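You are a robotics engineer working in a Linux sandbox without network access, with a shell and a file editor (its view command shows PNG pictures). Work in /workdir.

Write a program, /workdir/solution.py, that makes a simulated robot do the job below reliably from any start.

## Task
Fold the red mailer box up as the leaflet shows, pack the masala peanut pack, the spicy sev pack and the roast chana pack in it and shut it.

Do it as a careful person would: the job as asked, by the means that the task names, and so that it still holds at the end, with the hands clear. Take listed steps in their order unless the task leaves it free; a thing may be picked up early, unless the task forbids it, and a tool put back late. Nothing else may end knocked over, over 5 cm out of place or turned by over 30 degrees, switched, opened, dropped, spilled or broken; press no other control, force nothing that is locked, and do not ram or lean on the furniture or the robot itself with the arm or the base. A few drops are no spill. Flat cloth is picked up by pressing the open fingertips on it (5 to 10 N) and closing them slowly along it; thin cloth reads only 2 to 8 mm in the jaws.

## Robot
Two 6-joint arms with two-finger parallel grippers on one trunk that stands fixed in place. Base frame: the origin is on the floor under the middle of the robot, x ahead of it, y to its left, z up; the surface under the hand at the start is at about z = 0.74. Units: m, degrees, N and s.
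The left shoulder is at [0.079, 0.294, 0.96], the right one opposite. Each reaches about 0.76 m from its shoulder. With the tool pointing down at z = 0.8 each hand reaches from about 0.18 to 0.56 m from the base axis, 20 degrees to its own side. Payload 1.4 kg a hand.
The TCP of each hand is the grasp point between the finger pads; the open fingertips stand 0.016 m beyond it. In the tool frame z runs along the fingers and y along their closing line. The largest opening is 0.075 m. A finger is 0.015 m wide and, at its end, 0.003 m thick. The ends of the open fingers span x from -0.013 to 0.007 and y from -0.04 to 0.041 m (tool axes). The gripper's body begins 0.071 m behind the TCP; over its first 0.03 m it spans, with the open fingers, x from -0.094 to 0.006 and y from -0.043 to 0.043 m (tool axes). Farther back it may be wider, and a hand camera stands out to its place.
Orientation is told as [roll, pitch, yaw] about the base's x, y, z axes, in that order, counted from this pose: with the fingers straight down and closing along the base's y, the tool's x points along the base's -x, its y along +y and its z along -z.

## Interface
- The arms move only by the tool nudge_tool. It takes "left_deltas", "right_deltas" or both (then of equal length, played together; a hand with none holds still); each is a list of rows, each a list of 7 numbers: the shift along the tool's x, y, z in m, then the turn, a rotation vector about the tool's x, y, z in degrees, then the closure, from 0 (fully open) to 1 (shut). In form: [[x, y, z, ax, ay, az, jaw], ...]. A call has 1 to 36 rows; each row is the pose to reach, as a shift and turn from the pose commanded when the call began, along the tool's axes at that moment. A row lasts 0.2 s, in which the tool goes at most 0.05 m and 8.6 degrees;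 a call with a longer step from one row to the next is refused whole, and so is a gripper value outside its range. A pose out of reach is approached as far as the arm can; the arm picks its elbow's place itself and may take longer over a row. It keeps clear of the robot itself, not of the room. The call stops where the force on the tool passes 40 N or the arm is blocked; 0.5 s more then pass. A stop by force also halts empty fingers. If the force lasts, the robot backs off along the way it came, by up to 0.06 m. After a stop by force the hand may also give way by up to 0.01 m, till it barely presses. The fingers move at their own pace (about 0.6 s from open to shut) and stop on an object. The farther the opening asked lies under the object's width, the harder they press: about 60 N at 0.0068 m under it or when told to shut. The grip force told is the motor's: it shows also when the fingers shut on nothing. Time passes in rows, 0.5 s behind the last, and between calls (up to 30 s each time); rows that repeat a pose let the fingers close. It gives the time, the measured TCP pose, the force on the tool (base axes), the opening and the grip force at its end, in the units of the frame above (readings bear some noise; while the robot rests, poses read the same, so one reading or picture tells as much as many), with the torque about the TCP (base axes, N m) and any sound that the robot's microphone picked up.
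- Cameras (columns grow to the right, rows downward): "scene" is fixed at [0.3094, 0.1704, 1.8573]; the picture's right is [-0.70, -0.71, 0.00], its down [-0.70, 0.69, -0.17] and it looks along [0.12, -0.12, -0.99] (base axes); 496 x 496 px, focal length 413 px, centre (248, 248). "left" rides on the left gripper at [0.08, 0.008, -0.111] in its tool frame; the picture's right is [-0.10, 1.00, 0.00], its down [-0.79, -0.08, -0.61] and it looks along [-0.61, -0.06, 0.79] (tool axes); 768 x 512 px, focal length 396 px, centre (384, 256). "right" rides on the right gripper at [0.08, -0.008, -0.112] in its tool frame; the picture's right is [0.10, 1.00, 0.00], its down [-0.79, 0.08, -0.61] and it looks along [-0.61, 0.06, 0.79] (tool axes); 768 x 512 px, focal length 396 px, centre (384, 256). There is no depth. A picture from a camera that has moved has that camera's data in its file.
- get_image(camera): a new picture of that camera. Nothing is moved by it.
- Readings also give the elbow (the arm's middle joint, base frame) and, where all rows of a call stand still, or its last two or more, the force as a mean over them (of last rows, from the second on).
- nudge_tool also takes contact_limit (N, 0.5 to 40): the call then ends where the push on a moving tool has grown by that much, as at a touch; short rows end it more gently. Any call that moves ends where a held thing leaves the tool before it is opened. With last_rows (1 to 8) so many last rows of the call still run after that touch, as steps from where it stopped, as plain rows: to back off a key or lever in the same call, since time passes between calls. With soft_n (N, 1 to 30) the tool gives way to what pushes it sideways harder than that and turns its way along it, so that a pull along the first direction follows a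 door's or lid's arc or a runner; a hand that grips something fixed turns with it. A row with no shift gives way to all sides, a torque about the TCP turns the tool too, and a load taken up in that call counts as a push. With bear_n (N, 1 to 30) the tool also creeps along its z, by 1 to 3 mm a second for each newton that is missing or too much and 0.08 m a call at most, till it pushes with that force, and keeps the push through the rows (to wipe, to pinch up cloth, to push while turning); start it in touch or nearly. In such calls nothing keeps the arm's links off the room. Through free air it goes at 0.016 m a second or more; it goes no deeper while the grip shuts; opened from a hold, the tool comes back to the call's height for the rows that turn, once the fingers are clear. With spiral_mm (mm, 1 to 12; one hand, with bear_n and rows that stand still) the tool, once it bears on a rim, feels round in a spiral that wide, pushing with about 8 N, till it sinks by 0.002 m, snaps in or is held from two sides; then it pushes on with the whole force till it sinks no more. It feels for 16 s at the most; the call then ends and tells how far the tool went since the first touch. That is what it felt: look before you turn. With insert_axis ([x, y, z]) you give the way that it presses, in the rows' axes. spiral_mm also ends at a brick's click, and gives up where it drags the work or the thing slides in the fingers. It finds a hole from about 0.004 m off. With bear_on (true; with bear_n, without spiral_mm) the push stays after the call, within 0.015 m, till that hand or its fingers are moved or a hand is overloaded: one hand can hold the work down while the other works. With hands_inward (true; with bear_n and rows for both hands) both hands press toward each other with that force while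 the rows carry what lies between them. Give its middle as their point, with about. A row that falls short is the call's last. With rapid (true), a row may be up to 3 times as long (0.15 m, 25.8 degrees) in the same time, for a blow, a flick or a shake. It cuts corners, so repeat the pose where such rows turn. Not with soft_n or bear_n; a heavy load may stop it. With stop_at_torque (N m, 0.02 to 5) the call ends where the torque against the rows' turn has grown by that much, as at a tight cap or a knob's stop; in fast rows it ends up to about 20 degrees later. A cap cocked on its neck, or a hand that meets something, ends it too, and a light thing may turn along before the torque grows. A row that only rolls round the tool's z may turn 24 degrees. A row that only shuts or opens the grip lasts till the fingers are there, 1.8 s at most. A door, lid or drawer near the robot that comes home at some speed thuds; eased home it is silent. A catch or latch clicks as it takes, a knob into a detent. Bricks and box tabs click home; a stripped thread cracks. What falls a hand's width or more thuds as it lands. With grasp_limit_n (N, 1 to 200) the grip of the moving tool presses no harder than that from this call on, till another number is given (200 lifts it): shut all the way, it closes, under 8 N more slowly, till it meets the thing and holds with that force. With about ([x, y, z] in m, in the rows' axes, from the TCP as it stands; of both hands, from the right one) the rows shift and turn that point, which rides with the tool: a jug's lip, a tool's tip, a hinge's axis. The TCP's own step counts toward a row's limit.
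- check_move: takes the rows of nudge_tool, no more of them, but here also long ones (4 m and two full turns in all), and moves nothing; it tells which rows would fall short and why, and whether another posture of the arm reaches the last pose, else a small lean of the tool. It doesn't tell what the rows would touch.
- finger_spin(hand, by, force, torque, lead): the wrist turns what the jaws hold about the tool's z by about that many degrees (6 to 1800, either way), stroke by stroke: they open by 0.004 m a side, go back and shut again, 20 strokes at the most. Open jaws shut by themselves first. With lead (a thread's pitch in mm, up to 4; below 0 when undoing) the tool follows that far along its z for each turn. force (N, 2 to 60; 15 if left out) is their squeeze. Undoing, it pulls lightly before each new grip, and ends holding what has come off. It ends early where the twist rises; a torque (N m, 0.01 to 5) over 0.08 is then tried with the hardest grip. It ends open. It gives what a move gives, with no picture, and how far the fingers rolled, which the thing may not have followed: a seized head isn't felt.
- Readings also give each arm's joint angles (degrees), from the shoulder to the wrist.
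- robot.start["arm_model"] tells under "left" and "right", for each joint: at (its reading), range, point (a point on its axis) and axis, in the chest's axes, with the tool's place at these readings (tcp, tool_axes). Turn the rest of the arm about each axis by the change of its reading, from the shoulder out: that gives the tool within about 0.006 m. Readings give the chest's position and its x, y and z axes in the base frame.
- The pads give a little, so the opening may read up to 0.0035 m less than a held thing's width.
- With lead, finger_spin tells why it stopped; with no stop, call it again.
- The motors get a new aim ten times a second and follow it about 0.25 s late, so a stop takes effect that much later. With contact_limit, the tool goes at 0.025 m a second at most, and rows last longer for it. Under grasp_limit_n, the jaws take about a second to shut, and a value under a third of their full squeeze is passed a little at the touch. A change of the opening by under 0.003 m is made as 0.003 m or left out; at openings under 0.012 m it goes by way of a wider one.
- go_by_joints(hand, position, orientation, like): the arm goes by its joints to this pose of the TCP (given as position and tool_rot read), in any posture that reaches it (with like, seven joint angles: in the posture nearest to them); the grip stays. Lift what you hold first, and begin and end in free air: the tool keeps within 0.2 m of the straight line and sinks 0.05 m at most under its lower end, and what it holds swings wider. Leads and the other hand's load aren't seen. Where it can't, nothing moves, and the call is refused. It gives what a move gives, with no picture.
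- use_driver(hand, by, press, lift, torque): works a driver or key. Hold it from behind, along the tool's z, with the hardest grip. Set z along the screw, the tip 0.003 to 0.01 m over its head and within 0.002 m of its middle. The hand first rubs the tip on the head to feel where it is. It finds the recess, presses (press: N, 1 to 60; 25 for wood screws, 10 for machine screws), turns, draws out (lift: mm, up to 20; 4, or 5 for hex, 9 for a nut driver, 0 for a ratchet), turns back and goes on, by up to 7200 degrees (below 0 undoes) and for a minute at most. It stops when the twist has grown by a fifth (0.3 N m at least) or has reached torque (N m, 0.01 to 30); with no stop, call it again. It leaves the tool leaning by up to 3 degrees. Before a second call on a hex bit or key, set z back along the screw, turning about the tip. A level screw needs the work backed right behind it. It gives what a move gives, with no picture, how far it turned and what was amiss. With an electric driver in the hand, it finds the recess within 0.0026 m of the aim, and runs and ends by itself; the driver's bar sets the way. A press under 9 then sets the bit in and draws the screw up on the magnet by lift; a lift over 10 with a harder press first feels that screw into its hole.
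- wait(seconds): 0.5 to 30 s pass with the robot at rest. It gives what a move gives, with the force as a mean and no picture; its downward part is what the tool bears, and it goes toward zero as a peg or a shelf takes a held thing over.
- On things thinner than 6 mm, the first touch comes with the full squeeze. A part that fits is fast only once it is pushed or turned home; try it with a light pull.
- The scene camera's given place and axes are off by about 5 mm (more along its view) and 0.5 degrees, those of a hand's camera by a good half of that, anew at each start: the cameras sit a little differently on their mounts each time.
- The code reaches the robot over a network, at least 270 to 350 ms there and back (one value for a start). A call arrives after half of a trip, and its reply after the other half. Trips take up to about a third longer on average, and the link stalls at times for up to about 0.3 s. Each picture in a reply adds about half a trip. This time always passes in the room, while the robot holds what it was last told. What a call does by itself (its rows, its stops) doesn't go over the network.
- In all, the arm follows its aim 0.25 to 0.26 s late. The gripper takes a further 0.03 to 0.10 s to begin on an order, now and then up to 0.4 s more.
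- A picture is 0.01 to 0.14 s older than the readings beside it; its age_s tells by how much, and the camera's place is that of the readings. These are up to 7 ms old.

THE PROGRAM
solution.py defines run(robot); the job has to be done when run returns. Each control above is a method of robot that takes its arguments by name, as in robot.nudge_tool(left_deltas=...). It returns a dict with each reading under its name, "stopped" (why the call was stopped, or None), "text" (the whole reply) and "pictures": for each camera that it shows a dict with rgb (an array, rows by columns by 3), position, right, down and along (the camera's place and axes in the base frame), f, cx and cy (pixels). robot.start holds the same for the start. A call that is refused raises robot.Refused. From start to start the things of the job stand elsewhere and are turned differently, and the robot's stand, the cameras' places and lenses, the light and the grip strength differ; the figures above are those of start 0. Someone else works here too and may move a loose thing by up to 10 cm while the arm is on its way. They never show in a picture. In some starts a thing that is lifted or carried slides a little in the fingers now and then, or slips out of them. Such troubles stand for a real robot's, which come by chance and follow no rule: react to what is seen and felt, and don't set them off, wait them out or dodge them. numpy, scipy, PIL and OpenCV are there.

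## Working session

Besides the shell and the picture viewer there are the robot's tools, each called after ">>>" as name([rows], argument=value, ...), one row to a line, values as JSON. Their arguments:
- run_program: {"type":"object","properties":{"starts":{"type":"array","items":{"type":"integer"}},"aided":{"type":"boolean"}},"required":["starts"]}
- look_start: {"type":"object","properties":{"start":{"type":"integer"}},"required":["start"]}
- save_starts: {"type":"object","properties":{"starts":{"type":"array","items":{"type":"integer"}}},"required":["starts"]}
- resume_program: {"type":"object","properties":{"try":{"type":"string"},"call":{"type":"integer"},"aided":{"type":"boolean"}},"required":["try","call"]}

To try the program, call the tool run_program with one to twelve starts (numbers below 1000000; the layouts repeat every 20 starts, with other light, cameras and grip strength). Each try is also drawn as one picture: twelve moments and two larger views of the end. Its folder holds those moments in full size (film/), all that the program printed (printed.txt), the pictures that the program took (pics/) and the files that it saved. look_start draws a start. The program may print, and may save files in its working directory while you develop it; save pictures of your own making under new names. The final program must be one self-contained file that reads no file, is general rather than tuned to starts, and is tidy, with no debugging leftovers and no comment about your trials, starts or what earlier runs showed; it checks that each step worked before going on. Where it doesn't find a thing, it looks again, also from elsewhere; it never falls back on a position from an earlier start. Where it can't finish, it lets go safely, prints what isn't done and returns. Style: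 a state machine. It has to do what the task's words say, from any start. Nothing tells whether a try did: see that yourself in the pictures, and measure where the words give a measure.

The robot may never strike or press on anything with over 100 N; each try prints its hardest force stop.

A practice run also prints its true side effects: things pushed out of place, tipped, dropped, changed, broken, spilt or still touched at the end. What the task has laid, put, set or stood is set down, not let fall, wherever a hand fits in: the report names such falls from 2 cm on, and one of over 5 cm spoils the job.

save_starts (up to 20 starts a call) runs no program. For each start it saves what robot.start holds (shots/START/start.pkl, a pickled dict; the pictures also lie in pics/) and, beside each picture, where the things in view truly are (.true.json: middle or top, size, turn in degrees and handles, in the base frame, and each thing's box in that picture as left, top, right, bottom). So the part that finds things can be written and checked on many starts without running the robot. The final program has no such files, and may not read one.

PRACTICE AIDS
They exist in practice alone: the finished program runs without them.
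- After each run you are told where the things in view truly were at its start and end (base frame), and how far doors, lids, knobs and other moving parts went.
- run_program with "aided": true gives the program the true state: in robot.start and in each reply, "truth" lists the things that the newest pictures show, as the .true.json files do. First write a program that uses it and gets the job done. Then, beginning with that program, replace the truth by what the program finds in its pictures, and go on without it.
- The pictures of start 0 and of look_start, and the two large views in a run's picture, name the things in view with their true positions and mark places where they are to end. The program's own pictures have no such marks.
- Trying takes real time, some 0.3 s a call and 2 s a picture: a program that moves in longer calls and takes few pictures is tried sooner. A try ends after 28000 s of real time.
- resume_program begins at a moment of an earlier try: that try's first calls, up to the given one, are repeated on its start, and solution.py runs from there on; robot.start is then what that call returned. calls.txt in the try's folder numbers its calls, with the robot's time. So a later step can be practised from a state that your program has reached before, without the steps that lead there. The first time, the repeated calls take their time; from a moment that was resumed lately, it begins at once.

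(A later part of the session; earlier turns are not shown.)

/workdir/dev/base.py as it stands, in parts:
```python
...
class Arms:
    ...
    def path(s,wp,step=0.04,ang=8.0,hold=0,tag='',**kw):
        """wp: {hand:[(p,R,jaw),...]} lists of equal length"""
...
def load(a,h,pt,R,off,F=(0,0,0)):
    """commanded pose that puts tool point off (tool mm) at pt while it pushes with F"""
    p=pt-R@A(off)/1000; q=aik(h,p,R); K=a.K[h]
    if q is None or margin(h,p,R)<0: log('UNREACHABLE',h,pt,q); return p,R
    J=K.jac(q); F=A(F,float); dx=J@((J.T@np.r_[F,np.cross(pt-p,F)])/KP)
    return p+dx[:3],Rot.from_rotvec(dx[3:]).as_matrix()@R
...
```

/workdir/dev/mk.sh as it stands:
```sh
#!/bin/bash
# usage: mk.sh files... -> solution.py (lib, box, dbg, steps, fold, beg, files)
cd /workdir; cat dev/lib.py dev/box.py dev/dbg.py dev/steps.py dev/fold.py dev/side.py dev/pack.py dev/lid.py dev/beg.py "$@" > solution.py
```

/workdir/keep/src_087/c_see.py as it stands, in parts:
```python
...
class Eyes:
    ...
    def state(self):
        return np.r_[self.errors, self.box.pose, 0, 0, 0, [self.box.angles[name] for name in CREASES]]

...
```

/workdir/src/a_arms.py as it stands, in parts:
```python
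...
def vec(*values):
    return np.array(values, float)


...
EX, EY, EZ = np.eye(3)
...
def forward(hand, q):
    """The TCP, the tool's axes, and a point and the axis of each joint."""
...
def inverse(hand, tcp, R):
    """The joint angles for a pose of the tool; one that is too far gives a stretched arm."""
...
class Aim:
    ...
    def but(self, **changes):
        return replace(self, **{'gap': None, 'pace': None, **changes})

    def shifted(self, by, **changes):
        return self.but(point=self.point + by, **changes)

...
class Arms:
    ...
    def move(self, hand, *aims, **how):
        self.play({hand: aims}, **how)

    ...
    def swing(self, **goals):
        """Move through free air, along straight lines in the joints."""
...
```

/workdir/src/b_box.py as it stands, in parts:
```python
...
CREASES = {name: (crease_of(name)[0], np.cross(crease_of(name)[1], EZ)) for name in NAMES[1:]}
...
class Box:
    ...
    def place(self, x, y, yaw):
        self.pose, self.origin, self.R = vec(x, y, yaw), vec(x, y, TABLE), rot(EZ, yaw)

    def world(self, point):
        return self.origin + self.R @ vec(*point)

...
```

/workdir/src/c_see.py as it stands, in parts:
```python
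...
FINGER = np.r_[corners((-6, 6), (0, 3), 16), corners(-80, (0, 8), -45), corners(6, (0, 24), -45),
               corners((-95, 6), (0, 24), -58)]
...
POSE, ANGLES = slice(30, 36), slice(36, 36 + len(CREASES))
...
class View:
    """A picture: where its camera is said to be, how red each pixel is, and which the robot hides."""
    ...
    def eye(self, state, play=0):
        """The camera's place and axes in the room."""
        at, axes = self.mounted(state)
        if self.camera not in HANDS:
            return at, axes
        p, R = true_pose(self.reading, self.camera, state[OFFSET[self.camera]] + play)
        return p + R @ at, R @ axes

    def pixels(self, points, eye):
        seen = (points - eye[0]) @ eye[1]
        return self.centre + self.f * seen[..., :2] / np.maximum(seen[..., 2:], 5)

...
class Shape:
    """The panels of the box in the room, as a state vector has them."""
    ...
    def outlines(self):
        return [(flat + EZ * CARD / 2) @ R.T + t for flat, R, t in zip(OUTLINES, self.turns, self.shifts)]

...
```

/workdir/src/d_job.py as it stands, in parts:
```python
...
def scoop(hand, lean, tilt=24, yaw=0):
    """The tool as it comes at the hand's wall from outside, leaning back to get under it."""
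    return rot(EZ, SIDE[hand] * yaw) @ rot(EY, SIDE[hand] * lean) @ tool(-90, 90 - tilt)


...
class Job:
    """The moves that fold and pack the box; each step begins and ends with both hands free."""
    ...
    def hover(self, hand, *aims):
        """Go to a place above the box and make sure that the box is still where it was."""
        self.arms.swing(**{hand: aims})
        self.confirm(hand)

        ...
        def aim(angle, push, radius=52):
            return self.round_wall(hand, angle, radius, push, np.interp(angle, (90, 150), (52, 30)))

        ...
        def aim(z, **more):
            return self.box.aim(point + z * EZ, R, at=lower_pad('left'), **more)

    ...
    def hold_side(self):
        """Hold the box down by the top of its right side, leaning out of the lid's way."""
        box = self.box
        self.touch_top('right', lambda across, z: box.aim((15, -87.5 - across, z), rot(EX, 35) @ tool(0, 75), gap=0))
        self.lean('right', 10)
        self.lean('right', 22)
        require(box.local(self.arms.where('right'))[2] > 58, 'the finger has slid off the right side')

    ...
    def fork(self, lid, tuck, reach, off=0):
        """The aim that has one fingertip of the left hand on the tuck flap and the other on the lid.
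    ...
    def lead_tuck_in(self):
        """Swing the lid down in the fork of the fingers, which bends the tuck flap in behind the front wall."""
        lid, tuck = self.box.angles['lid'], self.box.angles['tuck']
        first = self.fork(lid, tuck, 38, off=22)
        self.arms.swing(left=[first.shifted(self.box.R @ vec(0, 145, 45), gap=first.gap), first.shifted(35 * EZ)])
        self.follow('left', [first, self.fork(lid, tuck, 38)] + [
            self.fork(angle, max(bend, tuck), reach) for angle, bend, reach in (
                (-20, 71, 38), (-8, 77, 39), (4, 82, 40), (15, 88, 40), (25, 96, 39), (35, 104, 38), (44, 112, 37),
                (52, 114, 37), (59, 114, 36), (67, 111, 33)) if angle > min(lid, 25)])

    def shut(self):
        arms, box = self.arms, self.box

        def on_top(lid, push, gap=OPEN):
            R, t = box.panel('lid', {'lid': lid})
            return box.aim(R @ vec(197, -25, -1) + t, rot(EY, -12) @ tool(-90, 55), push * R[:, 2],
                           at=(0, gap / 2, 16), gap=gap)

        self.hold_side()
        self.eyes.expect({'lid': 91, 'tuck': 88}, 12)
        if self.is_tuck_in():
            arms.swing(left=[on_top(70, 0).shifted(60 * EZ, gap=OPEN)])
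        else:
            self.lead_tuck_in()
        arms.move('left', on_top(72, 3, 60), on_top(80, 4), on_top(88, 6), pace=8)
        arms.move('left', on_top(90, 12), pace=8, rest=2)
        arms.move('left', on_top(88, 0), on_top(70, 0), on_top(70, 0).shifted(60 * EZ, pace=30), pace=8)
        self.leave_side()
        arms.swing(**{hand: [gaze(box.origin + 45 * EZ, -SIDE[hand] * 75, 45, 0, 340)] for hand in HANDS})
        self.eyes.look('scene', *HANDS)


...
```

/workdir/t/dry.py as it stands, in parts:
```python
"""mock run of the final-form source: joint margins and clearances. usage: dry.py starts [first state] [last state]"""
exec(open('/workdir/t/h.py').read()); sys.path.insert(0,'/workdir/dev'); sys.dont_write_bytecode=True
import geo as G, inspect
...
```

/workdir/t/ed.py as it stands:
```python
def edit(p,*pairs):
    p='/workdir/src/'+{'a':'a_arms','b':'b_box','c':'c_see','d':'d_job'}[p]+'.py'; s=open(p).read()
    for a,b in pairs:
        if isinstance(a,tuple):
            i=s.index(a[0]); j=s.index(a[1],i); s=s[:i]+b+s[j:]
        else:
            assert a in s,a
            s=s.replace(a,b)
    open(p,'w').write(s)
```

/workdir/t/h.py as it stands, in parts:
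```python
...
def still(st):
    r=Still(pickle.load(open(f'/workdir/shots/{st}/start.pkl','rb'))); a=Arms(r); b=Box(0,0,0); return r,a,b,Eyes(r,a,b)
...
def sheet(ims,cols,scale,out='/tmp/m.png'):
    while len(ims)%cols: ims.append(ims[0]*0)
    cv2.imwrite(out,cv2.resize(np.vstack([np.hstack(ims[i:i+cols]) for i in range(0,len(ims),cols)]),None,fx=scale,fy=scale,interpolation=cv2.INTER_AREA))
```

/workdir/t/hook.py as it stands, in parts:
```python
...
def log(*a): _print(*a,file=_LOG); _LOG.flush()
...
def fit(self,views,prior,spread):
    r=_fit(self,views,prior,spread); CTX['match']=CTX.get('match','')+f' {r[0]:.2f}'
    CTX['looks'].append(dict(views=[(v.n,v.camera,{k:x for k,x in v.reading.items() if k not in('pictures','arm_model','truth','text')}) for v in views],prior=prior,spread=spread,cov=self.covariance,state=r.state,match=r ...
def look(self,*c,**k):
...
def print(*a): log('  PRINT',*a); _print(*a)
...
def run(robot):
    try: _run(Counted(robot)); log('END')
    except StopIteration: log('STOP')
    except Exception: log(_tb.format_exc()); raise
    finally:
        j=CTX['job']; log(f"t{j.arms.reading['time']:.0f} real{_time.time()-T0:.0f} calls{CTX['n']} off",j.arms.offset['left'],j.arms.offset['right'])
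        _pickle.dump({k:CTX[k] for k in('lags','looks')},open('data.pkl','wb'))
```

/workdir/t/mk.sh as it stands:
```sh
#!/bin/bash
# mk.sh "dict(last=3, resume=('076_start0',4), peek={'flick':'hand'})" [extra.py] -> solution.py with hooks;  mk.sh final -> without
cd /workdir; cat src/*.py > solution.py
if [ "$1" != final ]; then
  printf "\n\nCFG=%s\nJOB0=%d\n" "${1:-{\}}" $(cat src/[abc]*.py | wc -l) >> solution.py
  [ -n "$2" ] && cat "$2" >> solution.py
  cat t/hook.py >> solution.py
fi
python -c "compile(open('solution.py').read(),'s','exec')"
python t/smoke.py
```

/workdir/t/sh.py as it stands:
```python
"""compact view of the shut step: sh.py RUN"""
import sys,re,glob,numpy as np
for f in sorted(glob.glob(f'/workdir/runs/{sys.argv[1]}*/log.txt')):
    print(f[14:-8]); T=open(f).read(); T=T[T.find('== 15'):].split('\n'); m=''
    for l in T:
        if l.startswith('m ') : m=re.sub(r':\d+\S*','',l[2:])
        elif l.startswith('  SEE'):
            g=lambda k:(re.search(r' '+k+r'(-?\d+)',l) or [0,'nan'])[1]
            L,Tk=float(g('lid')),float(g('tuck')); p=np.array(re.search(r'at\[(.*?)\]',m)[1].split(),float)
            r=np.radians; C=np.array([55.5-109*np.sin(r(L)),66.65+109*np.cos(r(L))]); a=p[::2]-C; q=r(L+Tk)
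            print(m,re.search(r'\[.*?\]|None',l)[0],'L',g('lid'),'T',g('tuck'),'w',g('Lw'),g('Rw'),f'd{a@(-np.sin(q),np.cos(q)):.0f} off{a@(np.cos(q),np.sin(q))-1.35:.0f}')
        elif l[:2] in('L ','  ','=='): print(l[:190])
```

```bash
cd /workdir && cat > /tmp/q.py <<'E'
exec(open('/workdir/t/h.py').read())
from PIL import Image
run='/workdir/runs/099_start14/'; d=pickle.load(open(run+'data.pkl','rb')); st=pickle.load(open(run+'state15.pkl','rb'))
off=st['arms']['offset']['left']; print(off, st['eyes']['errors'][18:24], np.diag(st['eyes']['covariance'])[18:24]**.5)
look=d['looks'][0]; state=look['state']; lags=[l for l in d['lags'] if l['tag'].startswith('follow')]
ims=[]
for k,L,T,g in ((0,-36,65,52),(7,23,85,49),(13,27,125,43),(19,44,130,38),(20,53,129,38),(21,61,129,37)):
    n=537+2*k+(k==21); j=json.load(open(run+f'pics/{n}_scene.json')); rgb=np.array(Image.open(run+f'pics/{n}_scene.png').convert('RGB'))
    if k==0: print(j)
    j=j.get('camera',j) if isinstance(j.get('camera'),dict) else j
    v=View('scene',{**j,'rgb':rgb},None); eye=v.eye(state); s=state.copy(); s[ANGLES][list(CREASES).index('lid')]=L; s[ANGLES][list(CREASES).index('tuck')]=T
    p,R=forward('left',lags[k]['q']+off)[:2]
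    c=v.pixels(p,eye); lo=c-45; K=7
    im=cv2.warpAffine(np.clip(rgb[...,::-1]*1.5,0,255).astype(np.uint8),np.array([[K,0,-lo[0]*K],[0,K,-lo[1]*K]]),(630,630),flags=cv2.INTER_CUBIC)
    for o in Shape(s).outlines()[:5]: cv2.polylines(im,[((v.pixels(o,eye)-lo)*K).astype(np.int32)],True,(0,255,255),1)
    for sg in (1,-1):
        f=(FINGER+(0,g/2,0))*(1,sg,1); cv2.polylines(im,[cv2.convexHull(((v.pixels(p+f@R.T,eye)-lo)*K).astype(np.int32))],True,(0,255,0),1)
    ims.append(im)
sheet(ims,3,0.8)
E
python /tmp/q.py
```

```text
[-0.6  0.5 -0.2  3.9 -0.4  1.1] [-0.7  0.5 -0.2  3.9 -0.4  1.2] [0.3 0.3 0.4 0.4 0.4 0.5]
{'position': [0.2535, 0.3293, 1.772], 'right': [-0.7913, -0.6114, 0.0], 'down': [-0.5858, 0.7582, -0.2862], 'along': [0.175, -0.2264, -0.9582], 'f': 391.9, 'cx': 248.0, 'cy': 248.0, 'age_s': 0.057}
```

View /tmp/m.png

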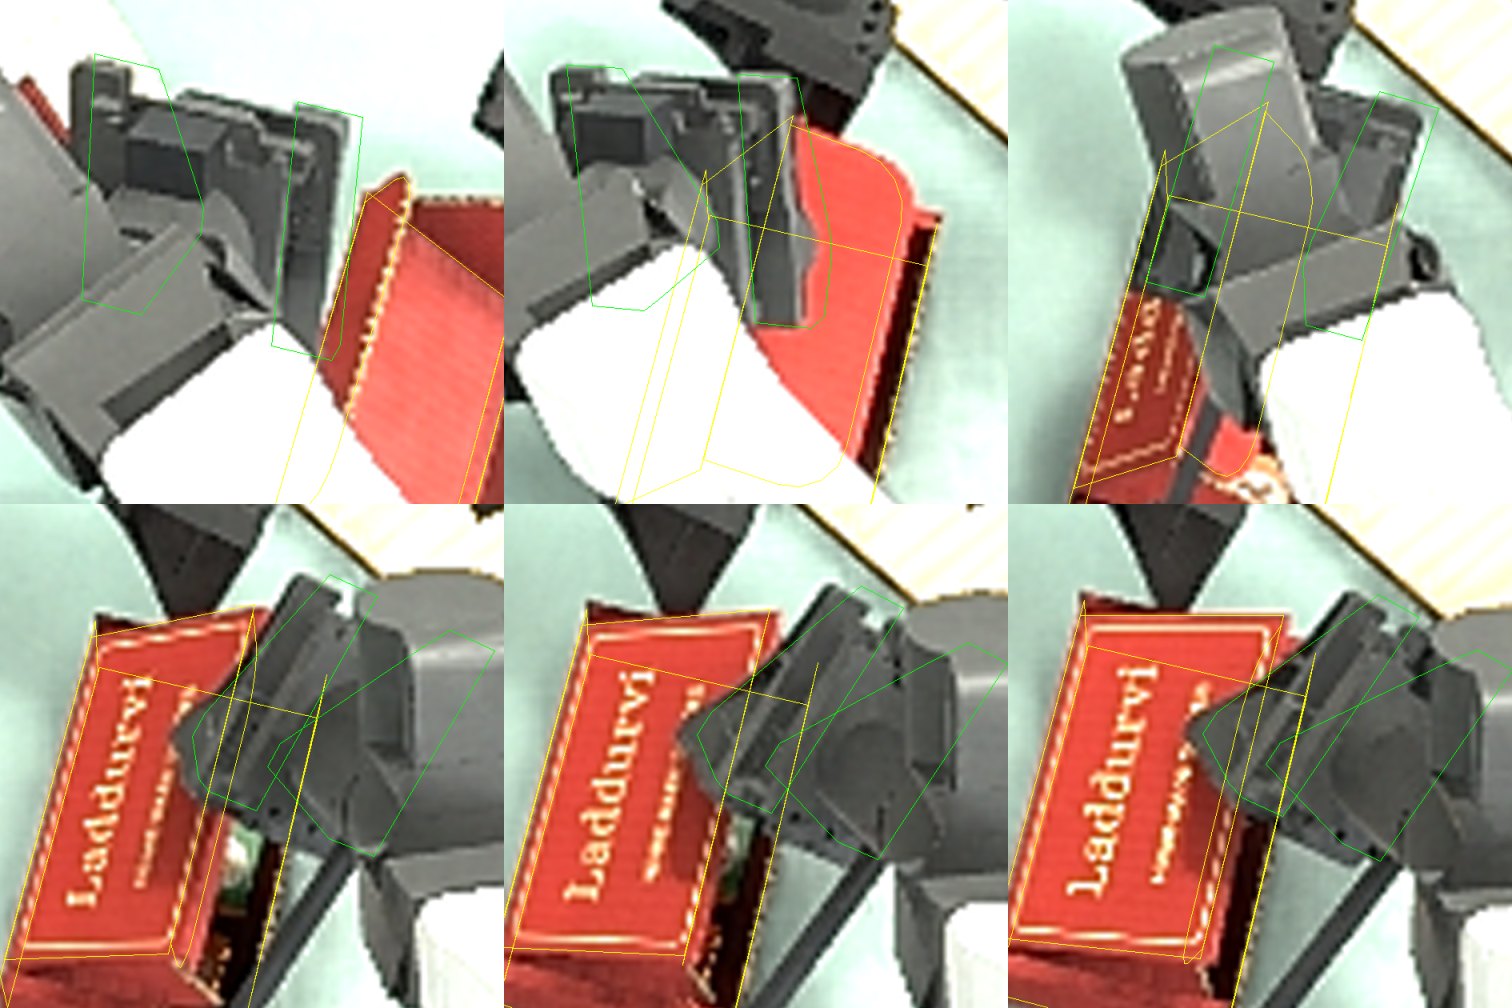

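```bash
cd /workdir && python - <<'E'
import sys; sys.path.insert(0,'t')
from ed import edit
edit('d',("        first = self.fork(lid, tuck, 38, off=22)\n","""        first, last = self.fork(lid, tuck, 38, off=22), self.fork(59, 114, 36)
        self.hover('left', last.shifted(self.box.R @ vec(-25, 90, 40), push=(0, 0, 0), gap=last.gap))
"""))
E
cat > /tmp/x2.py <<'E'

_lead=Job.lead_tuck_in
def lead_tuck_in(self):
    arms,box=self.arms,self.box; last=self.fork(59,114,36)
    def at(x,z,push=0): return last.but(point=box.world((x,-25,z)),push=box.R@vec(push,0,0),gap=last.gap)
    log('OFF',arms.offset['left'])
    self.hover('left', last.shifted(box.R @ vec(-25, 90, 40), push=(0, 0, 0), gap=last.gap))
    log('OFF',arms.offset['left'],self.eyes.errors[18:24])
    arms.move('left',at(-72,100),at(-72,56),pace=20)
    arms.move('left',at(-58,56,2),pace=5,rest=1)
    arms.move('left',at(-58,56,4),pace=5,rest=1)
    arms.move('left',at(-72,56),at(-72,100),pace=20)
    _lead(self)
lead_tuck_in.__code__=lead_tuck_in.__code__.replace(co_qualname='Job.lead_tuck_in')
Job.lead_tuck_in=lead_tuck_in
E
ALL=1 SET="POSE0=(418,70,24); LID0=-36; MORE={'tuck':65,'left wing':88}; $(cat /tmp/set9.txt)" python t/dry.py 0 15 15
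t/mk.sh "dict(tries=1,resume=('095_start14',15),peek={'follow':'scene','shut':'scene'})" /tmp/x2.py && echo ok
```

```text
0 hover:107/touch_top:531/hold_side:733/shut:787 r.f19-wingR:10
calls, rows, pictures [25, 150, 10]
Trouble while trying to shut the lid: the box is not to be made out
smoke ok
ok
```

```bash
cd /workdir && python - <<'E'
import sys; sys.path.insert(0,'t')
from ed import edit
edit('d',("""        first, last = self.fork(lid, tuck, 38, off=22), self.fork(59, 114, 36)
        self.hover('left', last.shifted(self.box.R @ vec(-25, 90, 40), push=(0, 0, 0), gap=last.gap))
""","        first = self.fork(lid, tuck, 38, off=22)\n"),
("""        self.hold_side()
""","""        self.hold_side()
        self.hover('left', self.fork(59, 114, 36).shifted(box.R @ vec(-25, 90, 40), push=(0, 0, 0), gap=40))
"""))
E
cat > /tmp/x2.py <<'E'

_lead=Job.lead_tuck_in
def lead_tuck_in(self):
    arms,box=self.arms,self.box; last=self.fork(59,114,36)
    def at(x,z,push=0): return last.but(point=box.world((x,-25,z)),push=box.R@vec(push,0,0),gap=last.gap)
    log('  OFF',arms.offset['left'],self.eyes.errors[18:24])
    arms.move('left',at(-72,100),at(-72,56),pace=20)
    arms.move('left',at(-58,56,2),pace=5,rest=1)
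    arms.move('left',at(-58,56,4),pace=5,rest=1)
    arms.move('left',at(-72,56),at(-72,100),pace=20)
    arms.swing(left=[self.fork(59, 114, 36).shifted(box.R @ vec(-25, 90, 40), push=(0, 0, 0), gap=40)])
    _lead(self)
lead_tuck_in.__code__=lead_tuck_in.__code__.replace(co_qualname='Job.lead_tuck_in')
Job.lead_tuck_in=lead_tuck_in
E
ALL=1 SET="POSE0=(418,70,24); LID0=-36; MORE={'tuck':65,'left wing':88}; $(cat /tmp/set9.txt)" python t/dry.py 0 15 15
t/mk.sh "dict(tries=1,resume=('095_start14',15),peek={'follow':'scene','shut':'scene','lead':'scene'})" /tmp/x2.py && echo ok
```

```text
0 hover:107/touch_top:531/hold_side:733/shut:786 r.f19-wingR:10
0 lead_tuck_in:772/shut:792 l.f11-tuck:0
0 follow:762/lead_tuck_in:773/shut:792 l.f27-tuck:0
0 follow:762/lead_tuck_in:773/shut:792 l.f27-tuck:5
0 follow:762/lead_tuck_in:773/shut:792 l.f31-tuck:0 l.body-tuck:0
0 follow:762/lead_tuck_in:773/shut:792 l.body-tuck:0 l.f74-tuck:0
0 follow:762/lead_tuck_in:773/shut:792 l.f74-tuck:0 l.body-tuck:2
0 shut:797 l.f38-wingL:0
calls, rows, pictures [25, 150, 10]
Trouble while trying to shut the lid: the box is not to be made out
smoke ok
ok
```

```bash
cd /workdir && python - <<'E'
import sys; sys.path.insert(0,'t')
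from ed import edit
edit('d',("        self.arms.swing(left=[first.shifted(self.box.R @ vec(0, 145, 45), gap=first.gap), first.shifted(35 * EZ)])",
"""        self.arms.swing(left=[first.shifted(self.box.R @ vec(*by), gap=first.gap)
                              for by in ((-110, 150, 60), (0, 110, 55), (0, 0, 35))])"""))
E
ALL=1 SET="POSE0=(418,70,24); LID0=-36; MORE={'tuck':65,'left wing':88}; $(cat /tmp/set9.txt)" python t/dry.py 0 15 15;ALL=1 SET="POSE0=(418,70,24); LID0=-22; MORE={'tuck':65,'left wing':88}; $(cat /tmp/set9.txt)" python t/dry.py 0 15 15 | grep -v follow
t/mk.sh "dict(tries=1,resume=('095_start14',15),peek={'follow':'scene','shut':'scene','lead':'scene'})" /tmp/x2.py && echo ok
```

```text
0 hover:107/touch_top:531/hold_side:733/shut:787 r.f19-wingR:10
0 follow:762/lead_tuck_in:774/shut:793 l.f27-tuck:0
0 follow:762/lead_tuck_in:774/shut:793 l.f27-tuck:5
0 follow:762/lead_tuck_in:774/shut:793 l.f31-tuck:0 l.body-tuck:0
0 follow:762/lead_tuck_in:774/shut:793 l.body-tuck:0 l.f74-tuck:0
0 follow:762/lead_tuck_in:774/shut:793 l.f74-tuck:0 l.body-tuck:2
0 shut:798 l.f38-wingL:0
calls, rows, pictures [25, 152, 10]
0 hover:107/touch_top:531/hold_side:733/shut:787 r.f3-wingR:4
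0 hover:107/shut:788 l.f0-wingL:5
0 shut:798 l.f62-tuck:0 l.f38-wingL:0
calls, rows, pictures [25, 151, 10]
Trouble while trying to shut the lid: the box is not to be made out
smoke ok
ok
```

```bash
cd /workdir && sed -i 's/vec(-25, 90, 40), push/vec(-35, 105, 45), push/' src/d_job.py /tmp/x2.py && ALL=1 SET="POSE0=(418,70,24); LID0=-22; MORE={'tuck':65,'left wing':88}; $(cat /tmp/set9.txt)" python t/dry.py 0 15 15 | grep -v follow
t/mk.sh "dict(tries=1,resume=('095_start14',15),peek={'follow':'scene','shut':'scene','lead':'scene'})" /tmp/x2.py && echo ok
```

```text
0 hover:107/touch_top:531/hold_side:733/shut:787 r.f3-wingR:4
0 shut:798 l.f62-tuck:0 l.f38-wingL:0
calls, rows, pictures [25, 150, 10]
Trouble while trying to shut the lid: the box is not to be made out
smoke ok
ok
```

>>> resume_program(try="095_start14", call=471, aided=true)

```text
start 14: the program ran to its end; ended at 1002 s after 68 calls; force stops 0; side effects: none; picture: runs/100_start14/film.png
truly, at the start (base frame, m): red mailer box middle [0.382, 0.169, 0.741], turned -104.0 degrees; masala peanut pack middle [0.342, -0.178, 0.757], turned -101.0 degrees; red mailer box inside top [0.386, 0.168, 0.743], turned -104.0 degrees; spicy sev pack middle [0.417, -0.188, 0.757], turned -98.0 degrees; roast chana pack middle [0.493, -0.198, 0.757], turned -95.0 degrees; red mailer box right front ear middle [0.269, 0.079, 0.741], turned to -0.0 degrees (shut 90.0, open 0.0); red mailer box right outer wall middle [0.352, 0.047, 0.741], turned to -0.0 degrees (shut 90.0, open 0.0); pack tray middle [0.417, -0.188, 0.747], turned -98.0 degrees; red mailer box right wall top middle [0.343, 0.012, 0.741], turned to 0.0 degrees (shut 90.0, open 0.0); red mailer box front wall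 middle [0.296, 0.191, 0.741], turned to 0.0 degrees (shut 90.0, open 0.0); red mailer box right inner wall middle [0.335, -0.022, 0.741], turned to 0.0 degrees (shut 90.0, open 0.0); red mailer box right back ear middle [0.439, 0.037, 0.741], turned to 0.0 degrees (shut 90.0, open 0.0); red mailer box back wall middle [0.469, 0.148, 0.741], turned to -0.0 degrees (shut 90.0, open 0.0); red mailer box left front ear middle [0.325, 0.302, 0.741], turned to -0.0 degrees (shut 90.0, open 0.0); red mailer box left outer wall middle [0.413, 0.292, 0.741], turned to -0.0 degrees (shut 90.0, open 0.0); red mailer box right lid wing middle [0.528, 0.024, 0.741], turned to 0.0 degrees (shut 90.0, open 0.0)
truly, at the end (base frame, m): red mailer box middle [0.423, 0.063, 0.741], turned -67.0 degrees; pack tray middle [0.417, -0.188, 0.747], turned -98.0 degrees; red mailer box right wall top middle [0.459, -0.02, 0.807], turned to 87.9 degrees (shut 90.0, open 0.0); red mailer box right outer wall middle [0.46, -0.023, 0.774], turned to 89.6 degrees (shut 90.0, open 0.0); red mailer box right lid wing middle [0.457, -0.013, 0.78], turned to 89.0 degrees (shut 90.0, open 0.0); red mailer box right inner wall middle [0.458, -0.017, 0.775], turned to 91.6 degrees (shut 90.0, open 0.0); red mailer box front wall middle [0.371, 0.04, 0.774], turned to 89.2 degrees (shut 90.0, open 0.0); red mailer box tuck flap middle [0.374, 0.041, 0.773], turned to 88.4 degrees (shut 90.0, open 0.0); red mailer box left wall top middle [0.388, 0.146, 0.807], turned to 82.8 degrees (shut 90.0, open 0.0); red mailer box lid middle [0.424, 0.063, 0.804], turned to 91.2 degrees (shut 90.0, open 0.0); red mailer box left outer wall middle [0.387, 0.149, 0.774], turned to 89.6 degrees (shut 90.0, open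 0.0); red mailer box left inner wall middle [0.389, 0.142, 0.775], turned to 96.5 degrees (shut 90.0, open 0.0); red mailer box left lid wing middle [0.392, 0.139, 0.78], turned to 89.9 degrees (shut 90.0, open 0.0); red mailer box back wall middle [0.475, 0.085, 0.774], turned to 91.2 degrees (shut 90.0, open 0.0)
truly, parts that move: red mailer box right front ear turns from 90 (shut) to 0 (open) degrees: -0 at the start, -0 to -0 on the way, -0 at the end; red mailer box right outer wall turns from 90 (shut) to 0 (open) degrees: -0 at the start, -0 to 89.6 on the way, 89.6 at the end; red mailer box right wall top turns from 90 (shut) to 0 (open) degrees: 0 at the start, 0 to 87.9 on the way, 87.9 at the end; red mailer box front wall turns from 90 (shut) to 0 (open) degrees: 0 at the start, 0 to 91.2 on the way, 89.2 at the end; red mailer box right inner wall turns from 90 (shut) to 0 (open) degrees: 0 at the start, 0 to 93.4 on the way, 91.6 at the end; red mailer box right back ear turns from 90 (shut) to 0 (open) degrees: 0 at the start, 0 to 89.5 on the way, 89.5 at the end; red mailer box back wall turns from 90 (shut) to 0 (open) degrees: -0 at the start, -0 to 91.2 on the way, 91.2 at the end; red mailer box left front ear turns from 90 (shut) to 0 (open) degrees: -0 at the start, -0 to -0 on the way, -0 at the end
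The box is folded, packed and shut.
```

```bash
cd /workdir && python t/sh.py 100
```

```text
100_start14
== 15 shut the lid #471 t909 real0
L #474 confirm:103/hover:108 sr 0.94 [416  66  24] d[-6.5  2.6  1.4] Rw92(86)
L #480 confirm:103/hover:108 sl 0.71 [418  65  25] d[-5.3  2.1  1.7] Rw92(86)
  OFF [-1.   0.6  0.1  4.2 -0.2  1.2] [-0.9  0.5 -0.   4.  -0.4  1.1]
#481 lead_tuck_in l at[-73 -26  59] e[-1 -1  3] w40 [423.  63.  23.   0.] L -36 T nan w nan 86 dnan offnan
#483 lead_tuck_in l at[-63 -24  57] e[-5  1  1] w40 [423.  63.  23.   0.] L -36 T nan w nan 86 dnan offnan
#485 lead_tuck_in l at[-62 -24  57] e[-4  1  1] w40 [423.  63.  23.   0.] L -36 T nan w nan 86 dnan offnan
#487 lead_tuck_in l at[-74 -24  97] e[-2  1 -3] w40 [423.  63.  23.   0.] L -36 T nan w nan 86 dnan offnan
#491 follow l at[122 -24 203] e[1 1 3] w52 [423.  63.  23.   0.] L -36 T 65 w 90 86 d41 off24
#493 follow l at[101 -24 187] e[-1  1  0] w52 [423.  63.  23.   0.] L -35 T 66 w 90 86 d35 off0
#495 follow l at[ 66 -26 194] e[-1  1  0] w52 [423.  63.  23.   0.] L -19 T 66 w 90 86 d35 off-1
#497 follow l at[ 36 -26 191] e[-3  0  2] w52 [423.  63.  23.   0.] L -10 T 75 w 90 86 d42 off-2
#499 follow l at[ 12 -25 179] e[-1  0  0] w52 [423.  63.  23.   0.] L 2 T 86 w 90 86 d40 off1
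#501 follow l at[-12 -24 163] e[-4  1 -1] w49 [423.  63.  23.   0.] L 15 T 93 w 90 86 d40 off2
#503 follow l at[-23 -23 145] e[-4  2 -2] w46 [423.  63.  23.   0.] L 26 T 104 w 90 86 d36 off3
#505 follow l at[-32 -24 126] e[-4  3 -4] w43 [423.  63.  23.   0.] L 35 T 115 w 90 87 d38 off5
#507 follow l at[-29 -25 113] e[ 2  2 -3] w39 [423.  63.  23.   0.] L 36 T 128 w 90 87 d46 off7
#509 follow l at[-29 -25 113] e[ 5  2 -2] w39 [423.  63.  23.   0.] L 36 T 128 w 90 87 d46 off7
#511 follow l at[-30 -25 113] e[ 9  2 -2] w39 [423.  63.  23.   0.] L 36 T 128 w 90 87 d46 off8
#513 follow l at[-36 -26 106] e[10  1  5] w39 [423.  63.  23.   0.] L 40 T 128 w 90 88 d48 off10
#515 follow l at[-36 -26 104] e[13  0  8] w38 [423.  63.  23.   0.] L 41 T 128 w 90 88 d48 off10
#517 follow l at[-37 -26 102] e[14  0  9] w38 [423.  63.  23.   0.] L 43 T 128 w 90 88 d47 off10
#519 follow l at[-40 -26  91] e[15 -1 11] w38 [423.  63.  23.   0.] L 51 T 129 w 90 88 d44 off9
#521 follow l at[-43 -26  81] e[17 -1 15] w37 [423.  63.  23.   0.] L 58 T 129 w 90 88 d42 off10
#523 follow l at[-44 -26  79] e[18 -2 15] w38 [423.  63.  23.   0.] L 59 T 128 w 90 88 d43 off10
#525 shut l at[-18 -24  70] e[ 0  1 -3] w75 [423.  63.  23.   0.] L 90 T 90 w 90 89 d-3 off-37
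#527 shut l at[-22 -21  65] e[-3  4 -5] w75 [423.  63.  23.   0.] L 91 T 88 w 90 89 d-1 off-33
#529 shut l at[-12 -25 151] e[ 1  0 -4] w75 [423.  63.  23.   0.] L 91 T 88 w 90 89 d-87 off-41
L #535 shut:799 slr 0.85 0.89 0.65 0.73 [416  66  24] d[-6.5  2.8  1.4] lid90 tuck87~12
L #539 inspect:100 slr 0.83 [417  66  24] d[-5.9  2.8  1.4] tuck87~12
  PRINT The box is folded, packed and shut.
```

```bash
cd /workdir
python - <<'E'
import pickle,numpy as np,glob,collections,re
np.set_printoptions(precision=0,suppress=True,linewidth=200)
for f in sorted(glob.glob('runs/09[015]_start*/data.pkl')):
    for l in pickle.load(open(f,'rb'))['lags']:
        if np.linalg.norm(l['F'])-np.linalg.norm(l['push'])>9: print(f[5:16],l['tag'],l['hand'],'F',np.array(l['F']),'push',l['push'],l['q'])
E
grep -h -B3 -A2 "passed its limit" runs/09[015]_start*/log.txt | cut -c1-170; grep -h "straddle" runs/091_start*/log.txt | grep "^m" | cut -c1-100
```

```text
090_start11 fold_back:394 left F [ 1. 18.  7.] push [0. 0. 0.] [-34.  40. 109.  20.  34. -19.]
090_start12 touch_top:527/press_side:538 left F [-3.  0. 10.] push [-0. -0. -1.] [  6.  17. 123.  28.  94.  15.]
091_start13 straddle:230/carry_by_side:233 left F [-4.  2. 17.] push [0. 0. 0.] [ 22.  20. 122.  10. 105.  29.]
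091_start13 straddle:230/carry_by_side:233 left F [-1.  1. 13.] push [0. 0. 0.] [ 21.  27. 113.  10. 103.  26.]
091_start13 straddle:230/carry_by_side:233 left F [ 0.  1. 10.] push [0. 0. 0.] [ 20.  34. 102.  13.  97.  12.]
091_start14 straddle:230/carry_by_side:233 left F [-1.  1. 10.] push [0. 0. 0.] [ 24.  23. 118.   4. 105.  32.]
091_start14 straddle:230/carry_by_side:233 left F [-2.  1.  9.] push [0. 0. 0.] [ 21.  34. 100.   8.  97.  14.]
091_start16 straddle:230/carry_by_side:233 left F [-0.  1. 11.] push [0. 0. 0.] [ 22.  24. 115.   0. 102.  23.]
091_start16 straddle:230/carry_by_side:233 left F [-2.  1. 10.] push [0. 0. 0.] [ 20.  31. 105.   4.  97.  11.]
091_start16 straddle:230/carry_by_side:233 left F [-2.  1. 10.] push [0. 0. 0.] [19. 36. 96.  8. 93.  3.]
091_start17 shut:716 left F [-4.  2. 10.] push [0. 0. 0.] [ 38.  17. 127.   2.  83. -35.]
091_start17 shut:722 left F [-2.  7. 19.] push [-0. -0. -6.] [ 35.  16. 125.   3.  85. -36.]
091_start17 shut:723 left F [-0.  7. 22.] push [  0.   0. -12.] [ 35.  16. 125.   3.  84. -36.]
091_start17 shut:716 left F [-5.  3. 13.] push [0. 0. 0.] [ 42.  17. 128.  -1.  90. -26.]
091_start17 shut:717 left F [-5.  0. 12.] push [ 0.  0. -0.] [ 40.  18. 127.  -3.  88. -28.]
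091_start17 shut:722 left F [-3.  8. 23.] push [-0. -0. -6.] [ 40.  14. 126.   3.  91. -27.]
091_start17 shut:723 left F [-0.  7. 24.] push [  0.   0. -12.] [ 40.  15. 127.   3.  90. -26.]
091_start17 straddle:230/carry_by_side:233 left F [-11.   3.  37.] push [0. 0. 0.] [ 39.  17. 121.  37. 115.  74.]
091_start18 shut:716 left F [-4.  3. 10.] push [0. 0. 0.] [ 34.  16. 130.   0.  80. -38.]
091_start18 shut:717 left F [-6.  2. 10.] push [ 0.  0. -0.] [ 32.  18. 127.   1.  77. -40.]
091_start18 shut:722 left F [ 0.  7. 19.] push [-0. -0. -6.] [ 32.  14. 128.   4.  82. -39.]
091_start18 shut:723 left F [ 1.  6. 24.] push [  0.   0. -12.] [ 32.  14. 128.   4.  82. -38.]
091_start18 shut:716 left F [-3.  1.  9.] push [0. 0. 0.] [ 35.  15. 131.   0.  81. -37.]
091_start18 shut:717 left F [-8.  3. 11.] push [ 0.  0. -0.] [ 32.  18. 128.   0.  78. -40.]
091_start18 shut:722 left F [ 1.  6. 18.] push [-0. -0. -6.] [ 32.  14. 128.   4.  82. -39.]
091_start18 shut:723 left F [ 0.  7. 23.] push [  0.   0. -12.] [ 32.  14. 128.   4.  81. -38.]
091_start18 shut:716 left F [-2.  2. 10.] push [0. 0. 0.] [ 35.  15. 131.   0.  81. -36.]
091_start18 shut:717 left F [-6.  2. 11.] push [ 0.  0. -0.] [ 33.  18. 128.   0.  78. -39.]
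091_start18 shut:722 left F [-1.  7. 20.] push [ 0.  0. -6.] [ 33.  13. 128.   3.  83. -37.]
091_start18 shut:723 left F [ 0.  7. 24.] push [  0.   0. -12.] [ 33.  14. 129.   3.  83. -36.]
091_start19 straddle:230/carry_by_side:233 left F [ 1. -1. 10.] push [0. 0. 0.] [ 16.  23. 119.  -2.  97.  14.]
091_start19 straddle:230/carry_by_side:233 left F [-2.  1. 10.] push [0. 0. 0.] [ 16.  33. 101.   9.  89.  -3.]
091_start8/ straddle:230/carry_by_side:233 left F [-2.  2. 12.] push [0. 0. 0.] [ 17.  28. 110.   6.  96.  13.]
095_start14 shut:785 left F [-4.  3. 16.] push [-0. -0. -6.] [ 40.  19. 122.  -4.  90. -28.]
095_start14 shut:786 left F [-5.  2. 21.] push [ -0.  -0. -12.] [ 40.  19. 121.  -4.  89. -28.]
m #125 press:113/fold_back:386 r at[-18   1   6] e[0 1 8] w0
m #126 press:116/fold_back:386 r at[-19   1   5] e[-2  0 -1] w0
m #127 press:116/fold_back:386 r at[-20   4   2] e[ 0  3 -3] w0
  ! 128 fold_back:389 {'stopped': 'stopped in row 3 (right hand): the force on the tool passed its limit at 40 N (the readings are from after the stop); the commanded pos
m #128 fold_back:389 r at[-22   1   7] e[-2  0  2] w0
  PRINT Trouble while trying to fold the back wall: stopped in row 3 (right hand): the force on the tool passed its limit at 40 N (the readings are from after the stop); 
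== 99 back off #128 t247 real300
j #130 back_off:140 l (75.0,) w74.5
--
m #78 feel_table:295/flick:305 l at[303  22   0] e[0 2 4] w75
m #79 flick:306/prop_lid:332 l at[286  21   0] e[-3  1  0] w75
m #80 flick:315/prop_lid:332 l at[256  21 104] e[1 0 0] w75
  ! 81 flick:317/prop_lid:332 {'stopped': 'stopped in row 3 (right hand): the force on the tool passed its limit at 40 N (the readings are from after the stop); the comma
m #81 flick:317/prop_lid:332 l at[259  23 103] e[-71   3  30] w75
  PRINT Trouble while trying to prop the lid up: stopped in row 3 (right hand): the force on the tool passed its limit at 40 N (the readings are from after the stop); the
== 99 back off #81 t148 real180
j #83 back_off:140 l (75.0,) w74.7
m #208 straddle:230/carry_by_side:233 l at[10 89 30] e[ 2 -1  3] w38
m #268 straddle:230/press_side:539 r at[  6 -87  34] e[-2  3  4] w38
m #291 straddle:230/carry_by_side:233 l at[ 8 89 30] e[ 0 -1  3] w38
m #363 straddle:230/carry_by_side:233 l at[ 9 88 30] e[ 1 -2  3] w38
m #239 straddle:230/carry_by_side:233 l at[ 9 89 29] e[1 0 2] w38
m #299 straddle:230/carry_by_side:233 l at[ 9 90 30] e[1 0 3] w38
m #465 straddle:230/carry_by_side:233 l at[39 69 68] e[ 31 -21  41] w37
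m #480 straddle:230/carry_by_side:233 l at[48 67 69] e[ 40 -23  42] w38
m #495 straddle:230/carry_by_side:233 l at[48 80 69] e[40 -9 42] w38
m #251 straddle:230/carry_by_side:233 l at[12 90 29] e[4 0 2] w38
m #317 straddle:230/carry_by_side:233 l at[10 91 29] e[2 1 2] w38
m #483 straddle:230/carry_by_side:233 l at[48 65 68] e[ 40 -25  41] w38
m #498 straddle:230/carry_by_side:233 l at[41 77 69] e[ 33 -12  42] w38
m #513 straddle:230/carry_by_side:233 l at[45 79 69] e[ 37 -10  42] w38
m #307 straddle:230/carry_by_side:233 l at[ 9 91 29] e[1 1 2] w38
m #373 straddle:230/carry_by_side:233 l at[ 9 91 28] e[1 1 1] w38
m #539 straddle:230/carry_by_side:233 l at[48 70 69] e[ 40 -19  42] w38
m #554 straddle:230/carry_by_side:233 l at[46 82 69] e[38 -8 42] w38
m #569 straddle:230/carry_by_side:233 l at[42 89 68] e[34  0 41] w38
m #247 straddle:230/carry_by_side:233 l at[ 9 89 29] e[ 1 -1  2] w38
m #313 straddle:230/carry_by_side:233 l at[ 8 90 31] e[0 0 4] w38
m #525 straddle:230/carry_by_side:233 l at[ 8 90 73] e[ 0  0 46] w37
m #217 straddle:230/press_side:539 l at[ 9 90 31] e[1 0 1] w38
m #246 straddle:230/carry_by_side:233 l at[ 8 90 28] e[0 0 1] w38
m #306 straddle:230/carry_by_side:233 l at[10 90 30] e[2 0 3] w38
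m #218 straddle:230/press_side:539 l at[ 8 90 31] e[0 0 1] w38
m #241 straddle:230/carry_by_side:233 l at[11 89 30] e[ 3 -1  3] w38
m #301 straddle:230/press_side:539 r at[  9 -90  34] e[1 0 4] w38
m #324 straddle:230/carry_by_side:233 l at[ 9 89 28] e[ 1 -1  1] w38
m #490 straddle:230/carry_by_side:233 l at[64 74 74] e[ 56 -16  47] w38
m #505 straddle:230/carry_by_side:233 l at[61 85 74] e[53 -5 47] w38
m #520 straddle:230/carry_by_side:233 l at[51 93 75] e[43  3 48] w38
m #217 straddle:230/carry_by_side:233 l at[ 8 89 27] e[ 0 -1  0] w38
m #277 straddle:230/carry_by_side:233 l at[ 7 91 28] e[-1  1  1] w38
m #445 straddle:230/carry_by_side:233 l at[60 66 73] e[ 52 -24  46] w38
m #460 straddle:230/carry_by_side:233 l at[53 79 75] e[ 45 -11  48] w38
m #475 straddle:230/carry_by_side:233 l at[54 84 76] e[46 -6 49] w38
```

```bash
cd /workdir && grep -n "def fold_back" -A26 src/d_job.py | grep -n "right" ; cat > /tmp/q.py <<'E'
exec(open('/workdir/t/h.py').read())
r=still(0)[0]; J=Job(r)
np.set_printoptions(precision=0,suppress=True,linewidth=200)
for pose in ((410,114,93),(420,120,93)):
  J.box.place(*pose)
  for tilt,Y in ((15,0),(15,15),(22,0),(22,15),(28,0)):
    o=[]
    for p,lean in (((-100,20,150),20),((-18,Y,95),4),((-18,Y,45),0),((-18,Y,3),0),((-18,Y,3),32),((-18,Y,3),40),((-18,Y,100),0),((-30,20,3),30)):
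        a=J.box.aim(p,scoop('right',lean,tilt)); o.append(inverse('right',a.tcp,a.R)[2])
    print(pose,tilt,Y,np.array(o))
E
python /tmp/q.py; cat t/dryall.sh; python t/dry.py 0 0 3
```

```text
2:380-        """Fold the back wall, while the right hand holds the base down and leans out of the lid's way."""
6:384-            return upright.but(R=box.R @ scoop('right', lean, 15), push=-force * EZ)
9:387-        self.hover('right', box.aim((-100, 20, 150), scoop('right', 20, 15), gap=0),
10:388-                   box.aim((-18, 0, 95), scoop('right', 4, 15)))
11:389-        self.press(24, right=box.aim((-18, 0, CARD), scoop('right', 0, 15)))
12:390-        upright = arms.aim['right']
13:391-        eyes.expect({'front': 66, 'left front ear': -15, 'right front ear': -15}, 10)
14:392-        arms.move('right', leaning(32, 24))
16:394-        eyes.expect({'back': 85, 'lid': -35, 'left back ear': -38, 'right back ear': -38})
17:395-        eyes.expect({'front': 70, 'left front ear': -16, 'right front ear': -16}, 10)
25:403-        arms.move('right', leaning(32, 15), leaning(40, 15), pace=15, rest=2)
26:404-        arms.move('right', leaning(0, 12), bend=5)
27:405-        self.lift('right', by=100)
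(410, 114, 93) 15 0 [90. 45. 43. 47. 92. 98. 29. 98.]
(410, 114, 93) 15 15 [ 90.  52.  51.  54.  96. 102.  41.  98.]
(410, 114, 93) 22 0 [ 99.  59.  58.  61. 100. 105.  50. 105.]
(410, 114, 93) 22 15 [ 99.  65.  63.  66. 103. 109.  56. 105.]
(410, 114, 93) 28 0 [105.  69.  68.  70. 105. 110.  62. 111.]
(420, 120, 93) 15 0 [86. 34. 31. 38. 88. 94. 14. 94.]
(420, 120, 93) 15 15 [86. 44. 42. 47. 92. 98. 27. 94.]
(420, 120, 93) 22 0 [ 95.  53.  51.  55.  96. 102.  42. 102.]
(420, 120, 93) 22 15 [ 95.  59.  58.  61. 100. 105.  49. 102.]
(420, 120, 93) 28 0 [102.  64.  63.  65. 102. 107.  56. 107.]
#!/bin/bash
cd /workdir; (FAST=1 python t/dry.py 0,1,2,3,4,5,6,7,8,9 $@ > /tmp/d1.txt &  FAST=1 python t/dry.py 10,11,12,13,14,15,16,17,18,19 $@ > /tmp/d2.txt; wait)
cat /tmp/d1.txt /tmp/d2.txt | python -c "
import sys,re,collections
B=collections.defaultdict(list)
for l in sys.stdin:
    p=l.split(); m=re.findall(r'(\S+-(?:pack|tray)):(\d+)',l)
    for k,v in m: B[p[1],k].append((int(v),int(p[0])))
    for k in('MARGIN','GAP','CHEST'):
        for v in re.findall(k+r'\(?(-?\d+)',l): B[p[1],k].append((int(v),int(p[0])))
    if 'TROUBLE' in l or p[1]=='shove': print(l.strip())
for k,v in B.items():
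    if min(v)[0]<(28 if k[1]=='GAP' else 3 if k[1]=='MARGIN' else 10): print(*k,sorted(v)[:3])
"
calls, rows, pictures [88, 648, 41]
```

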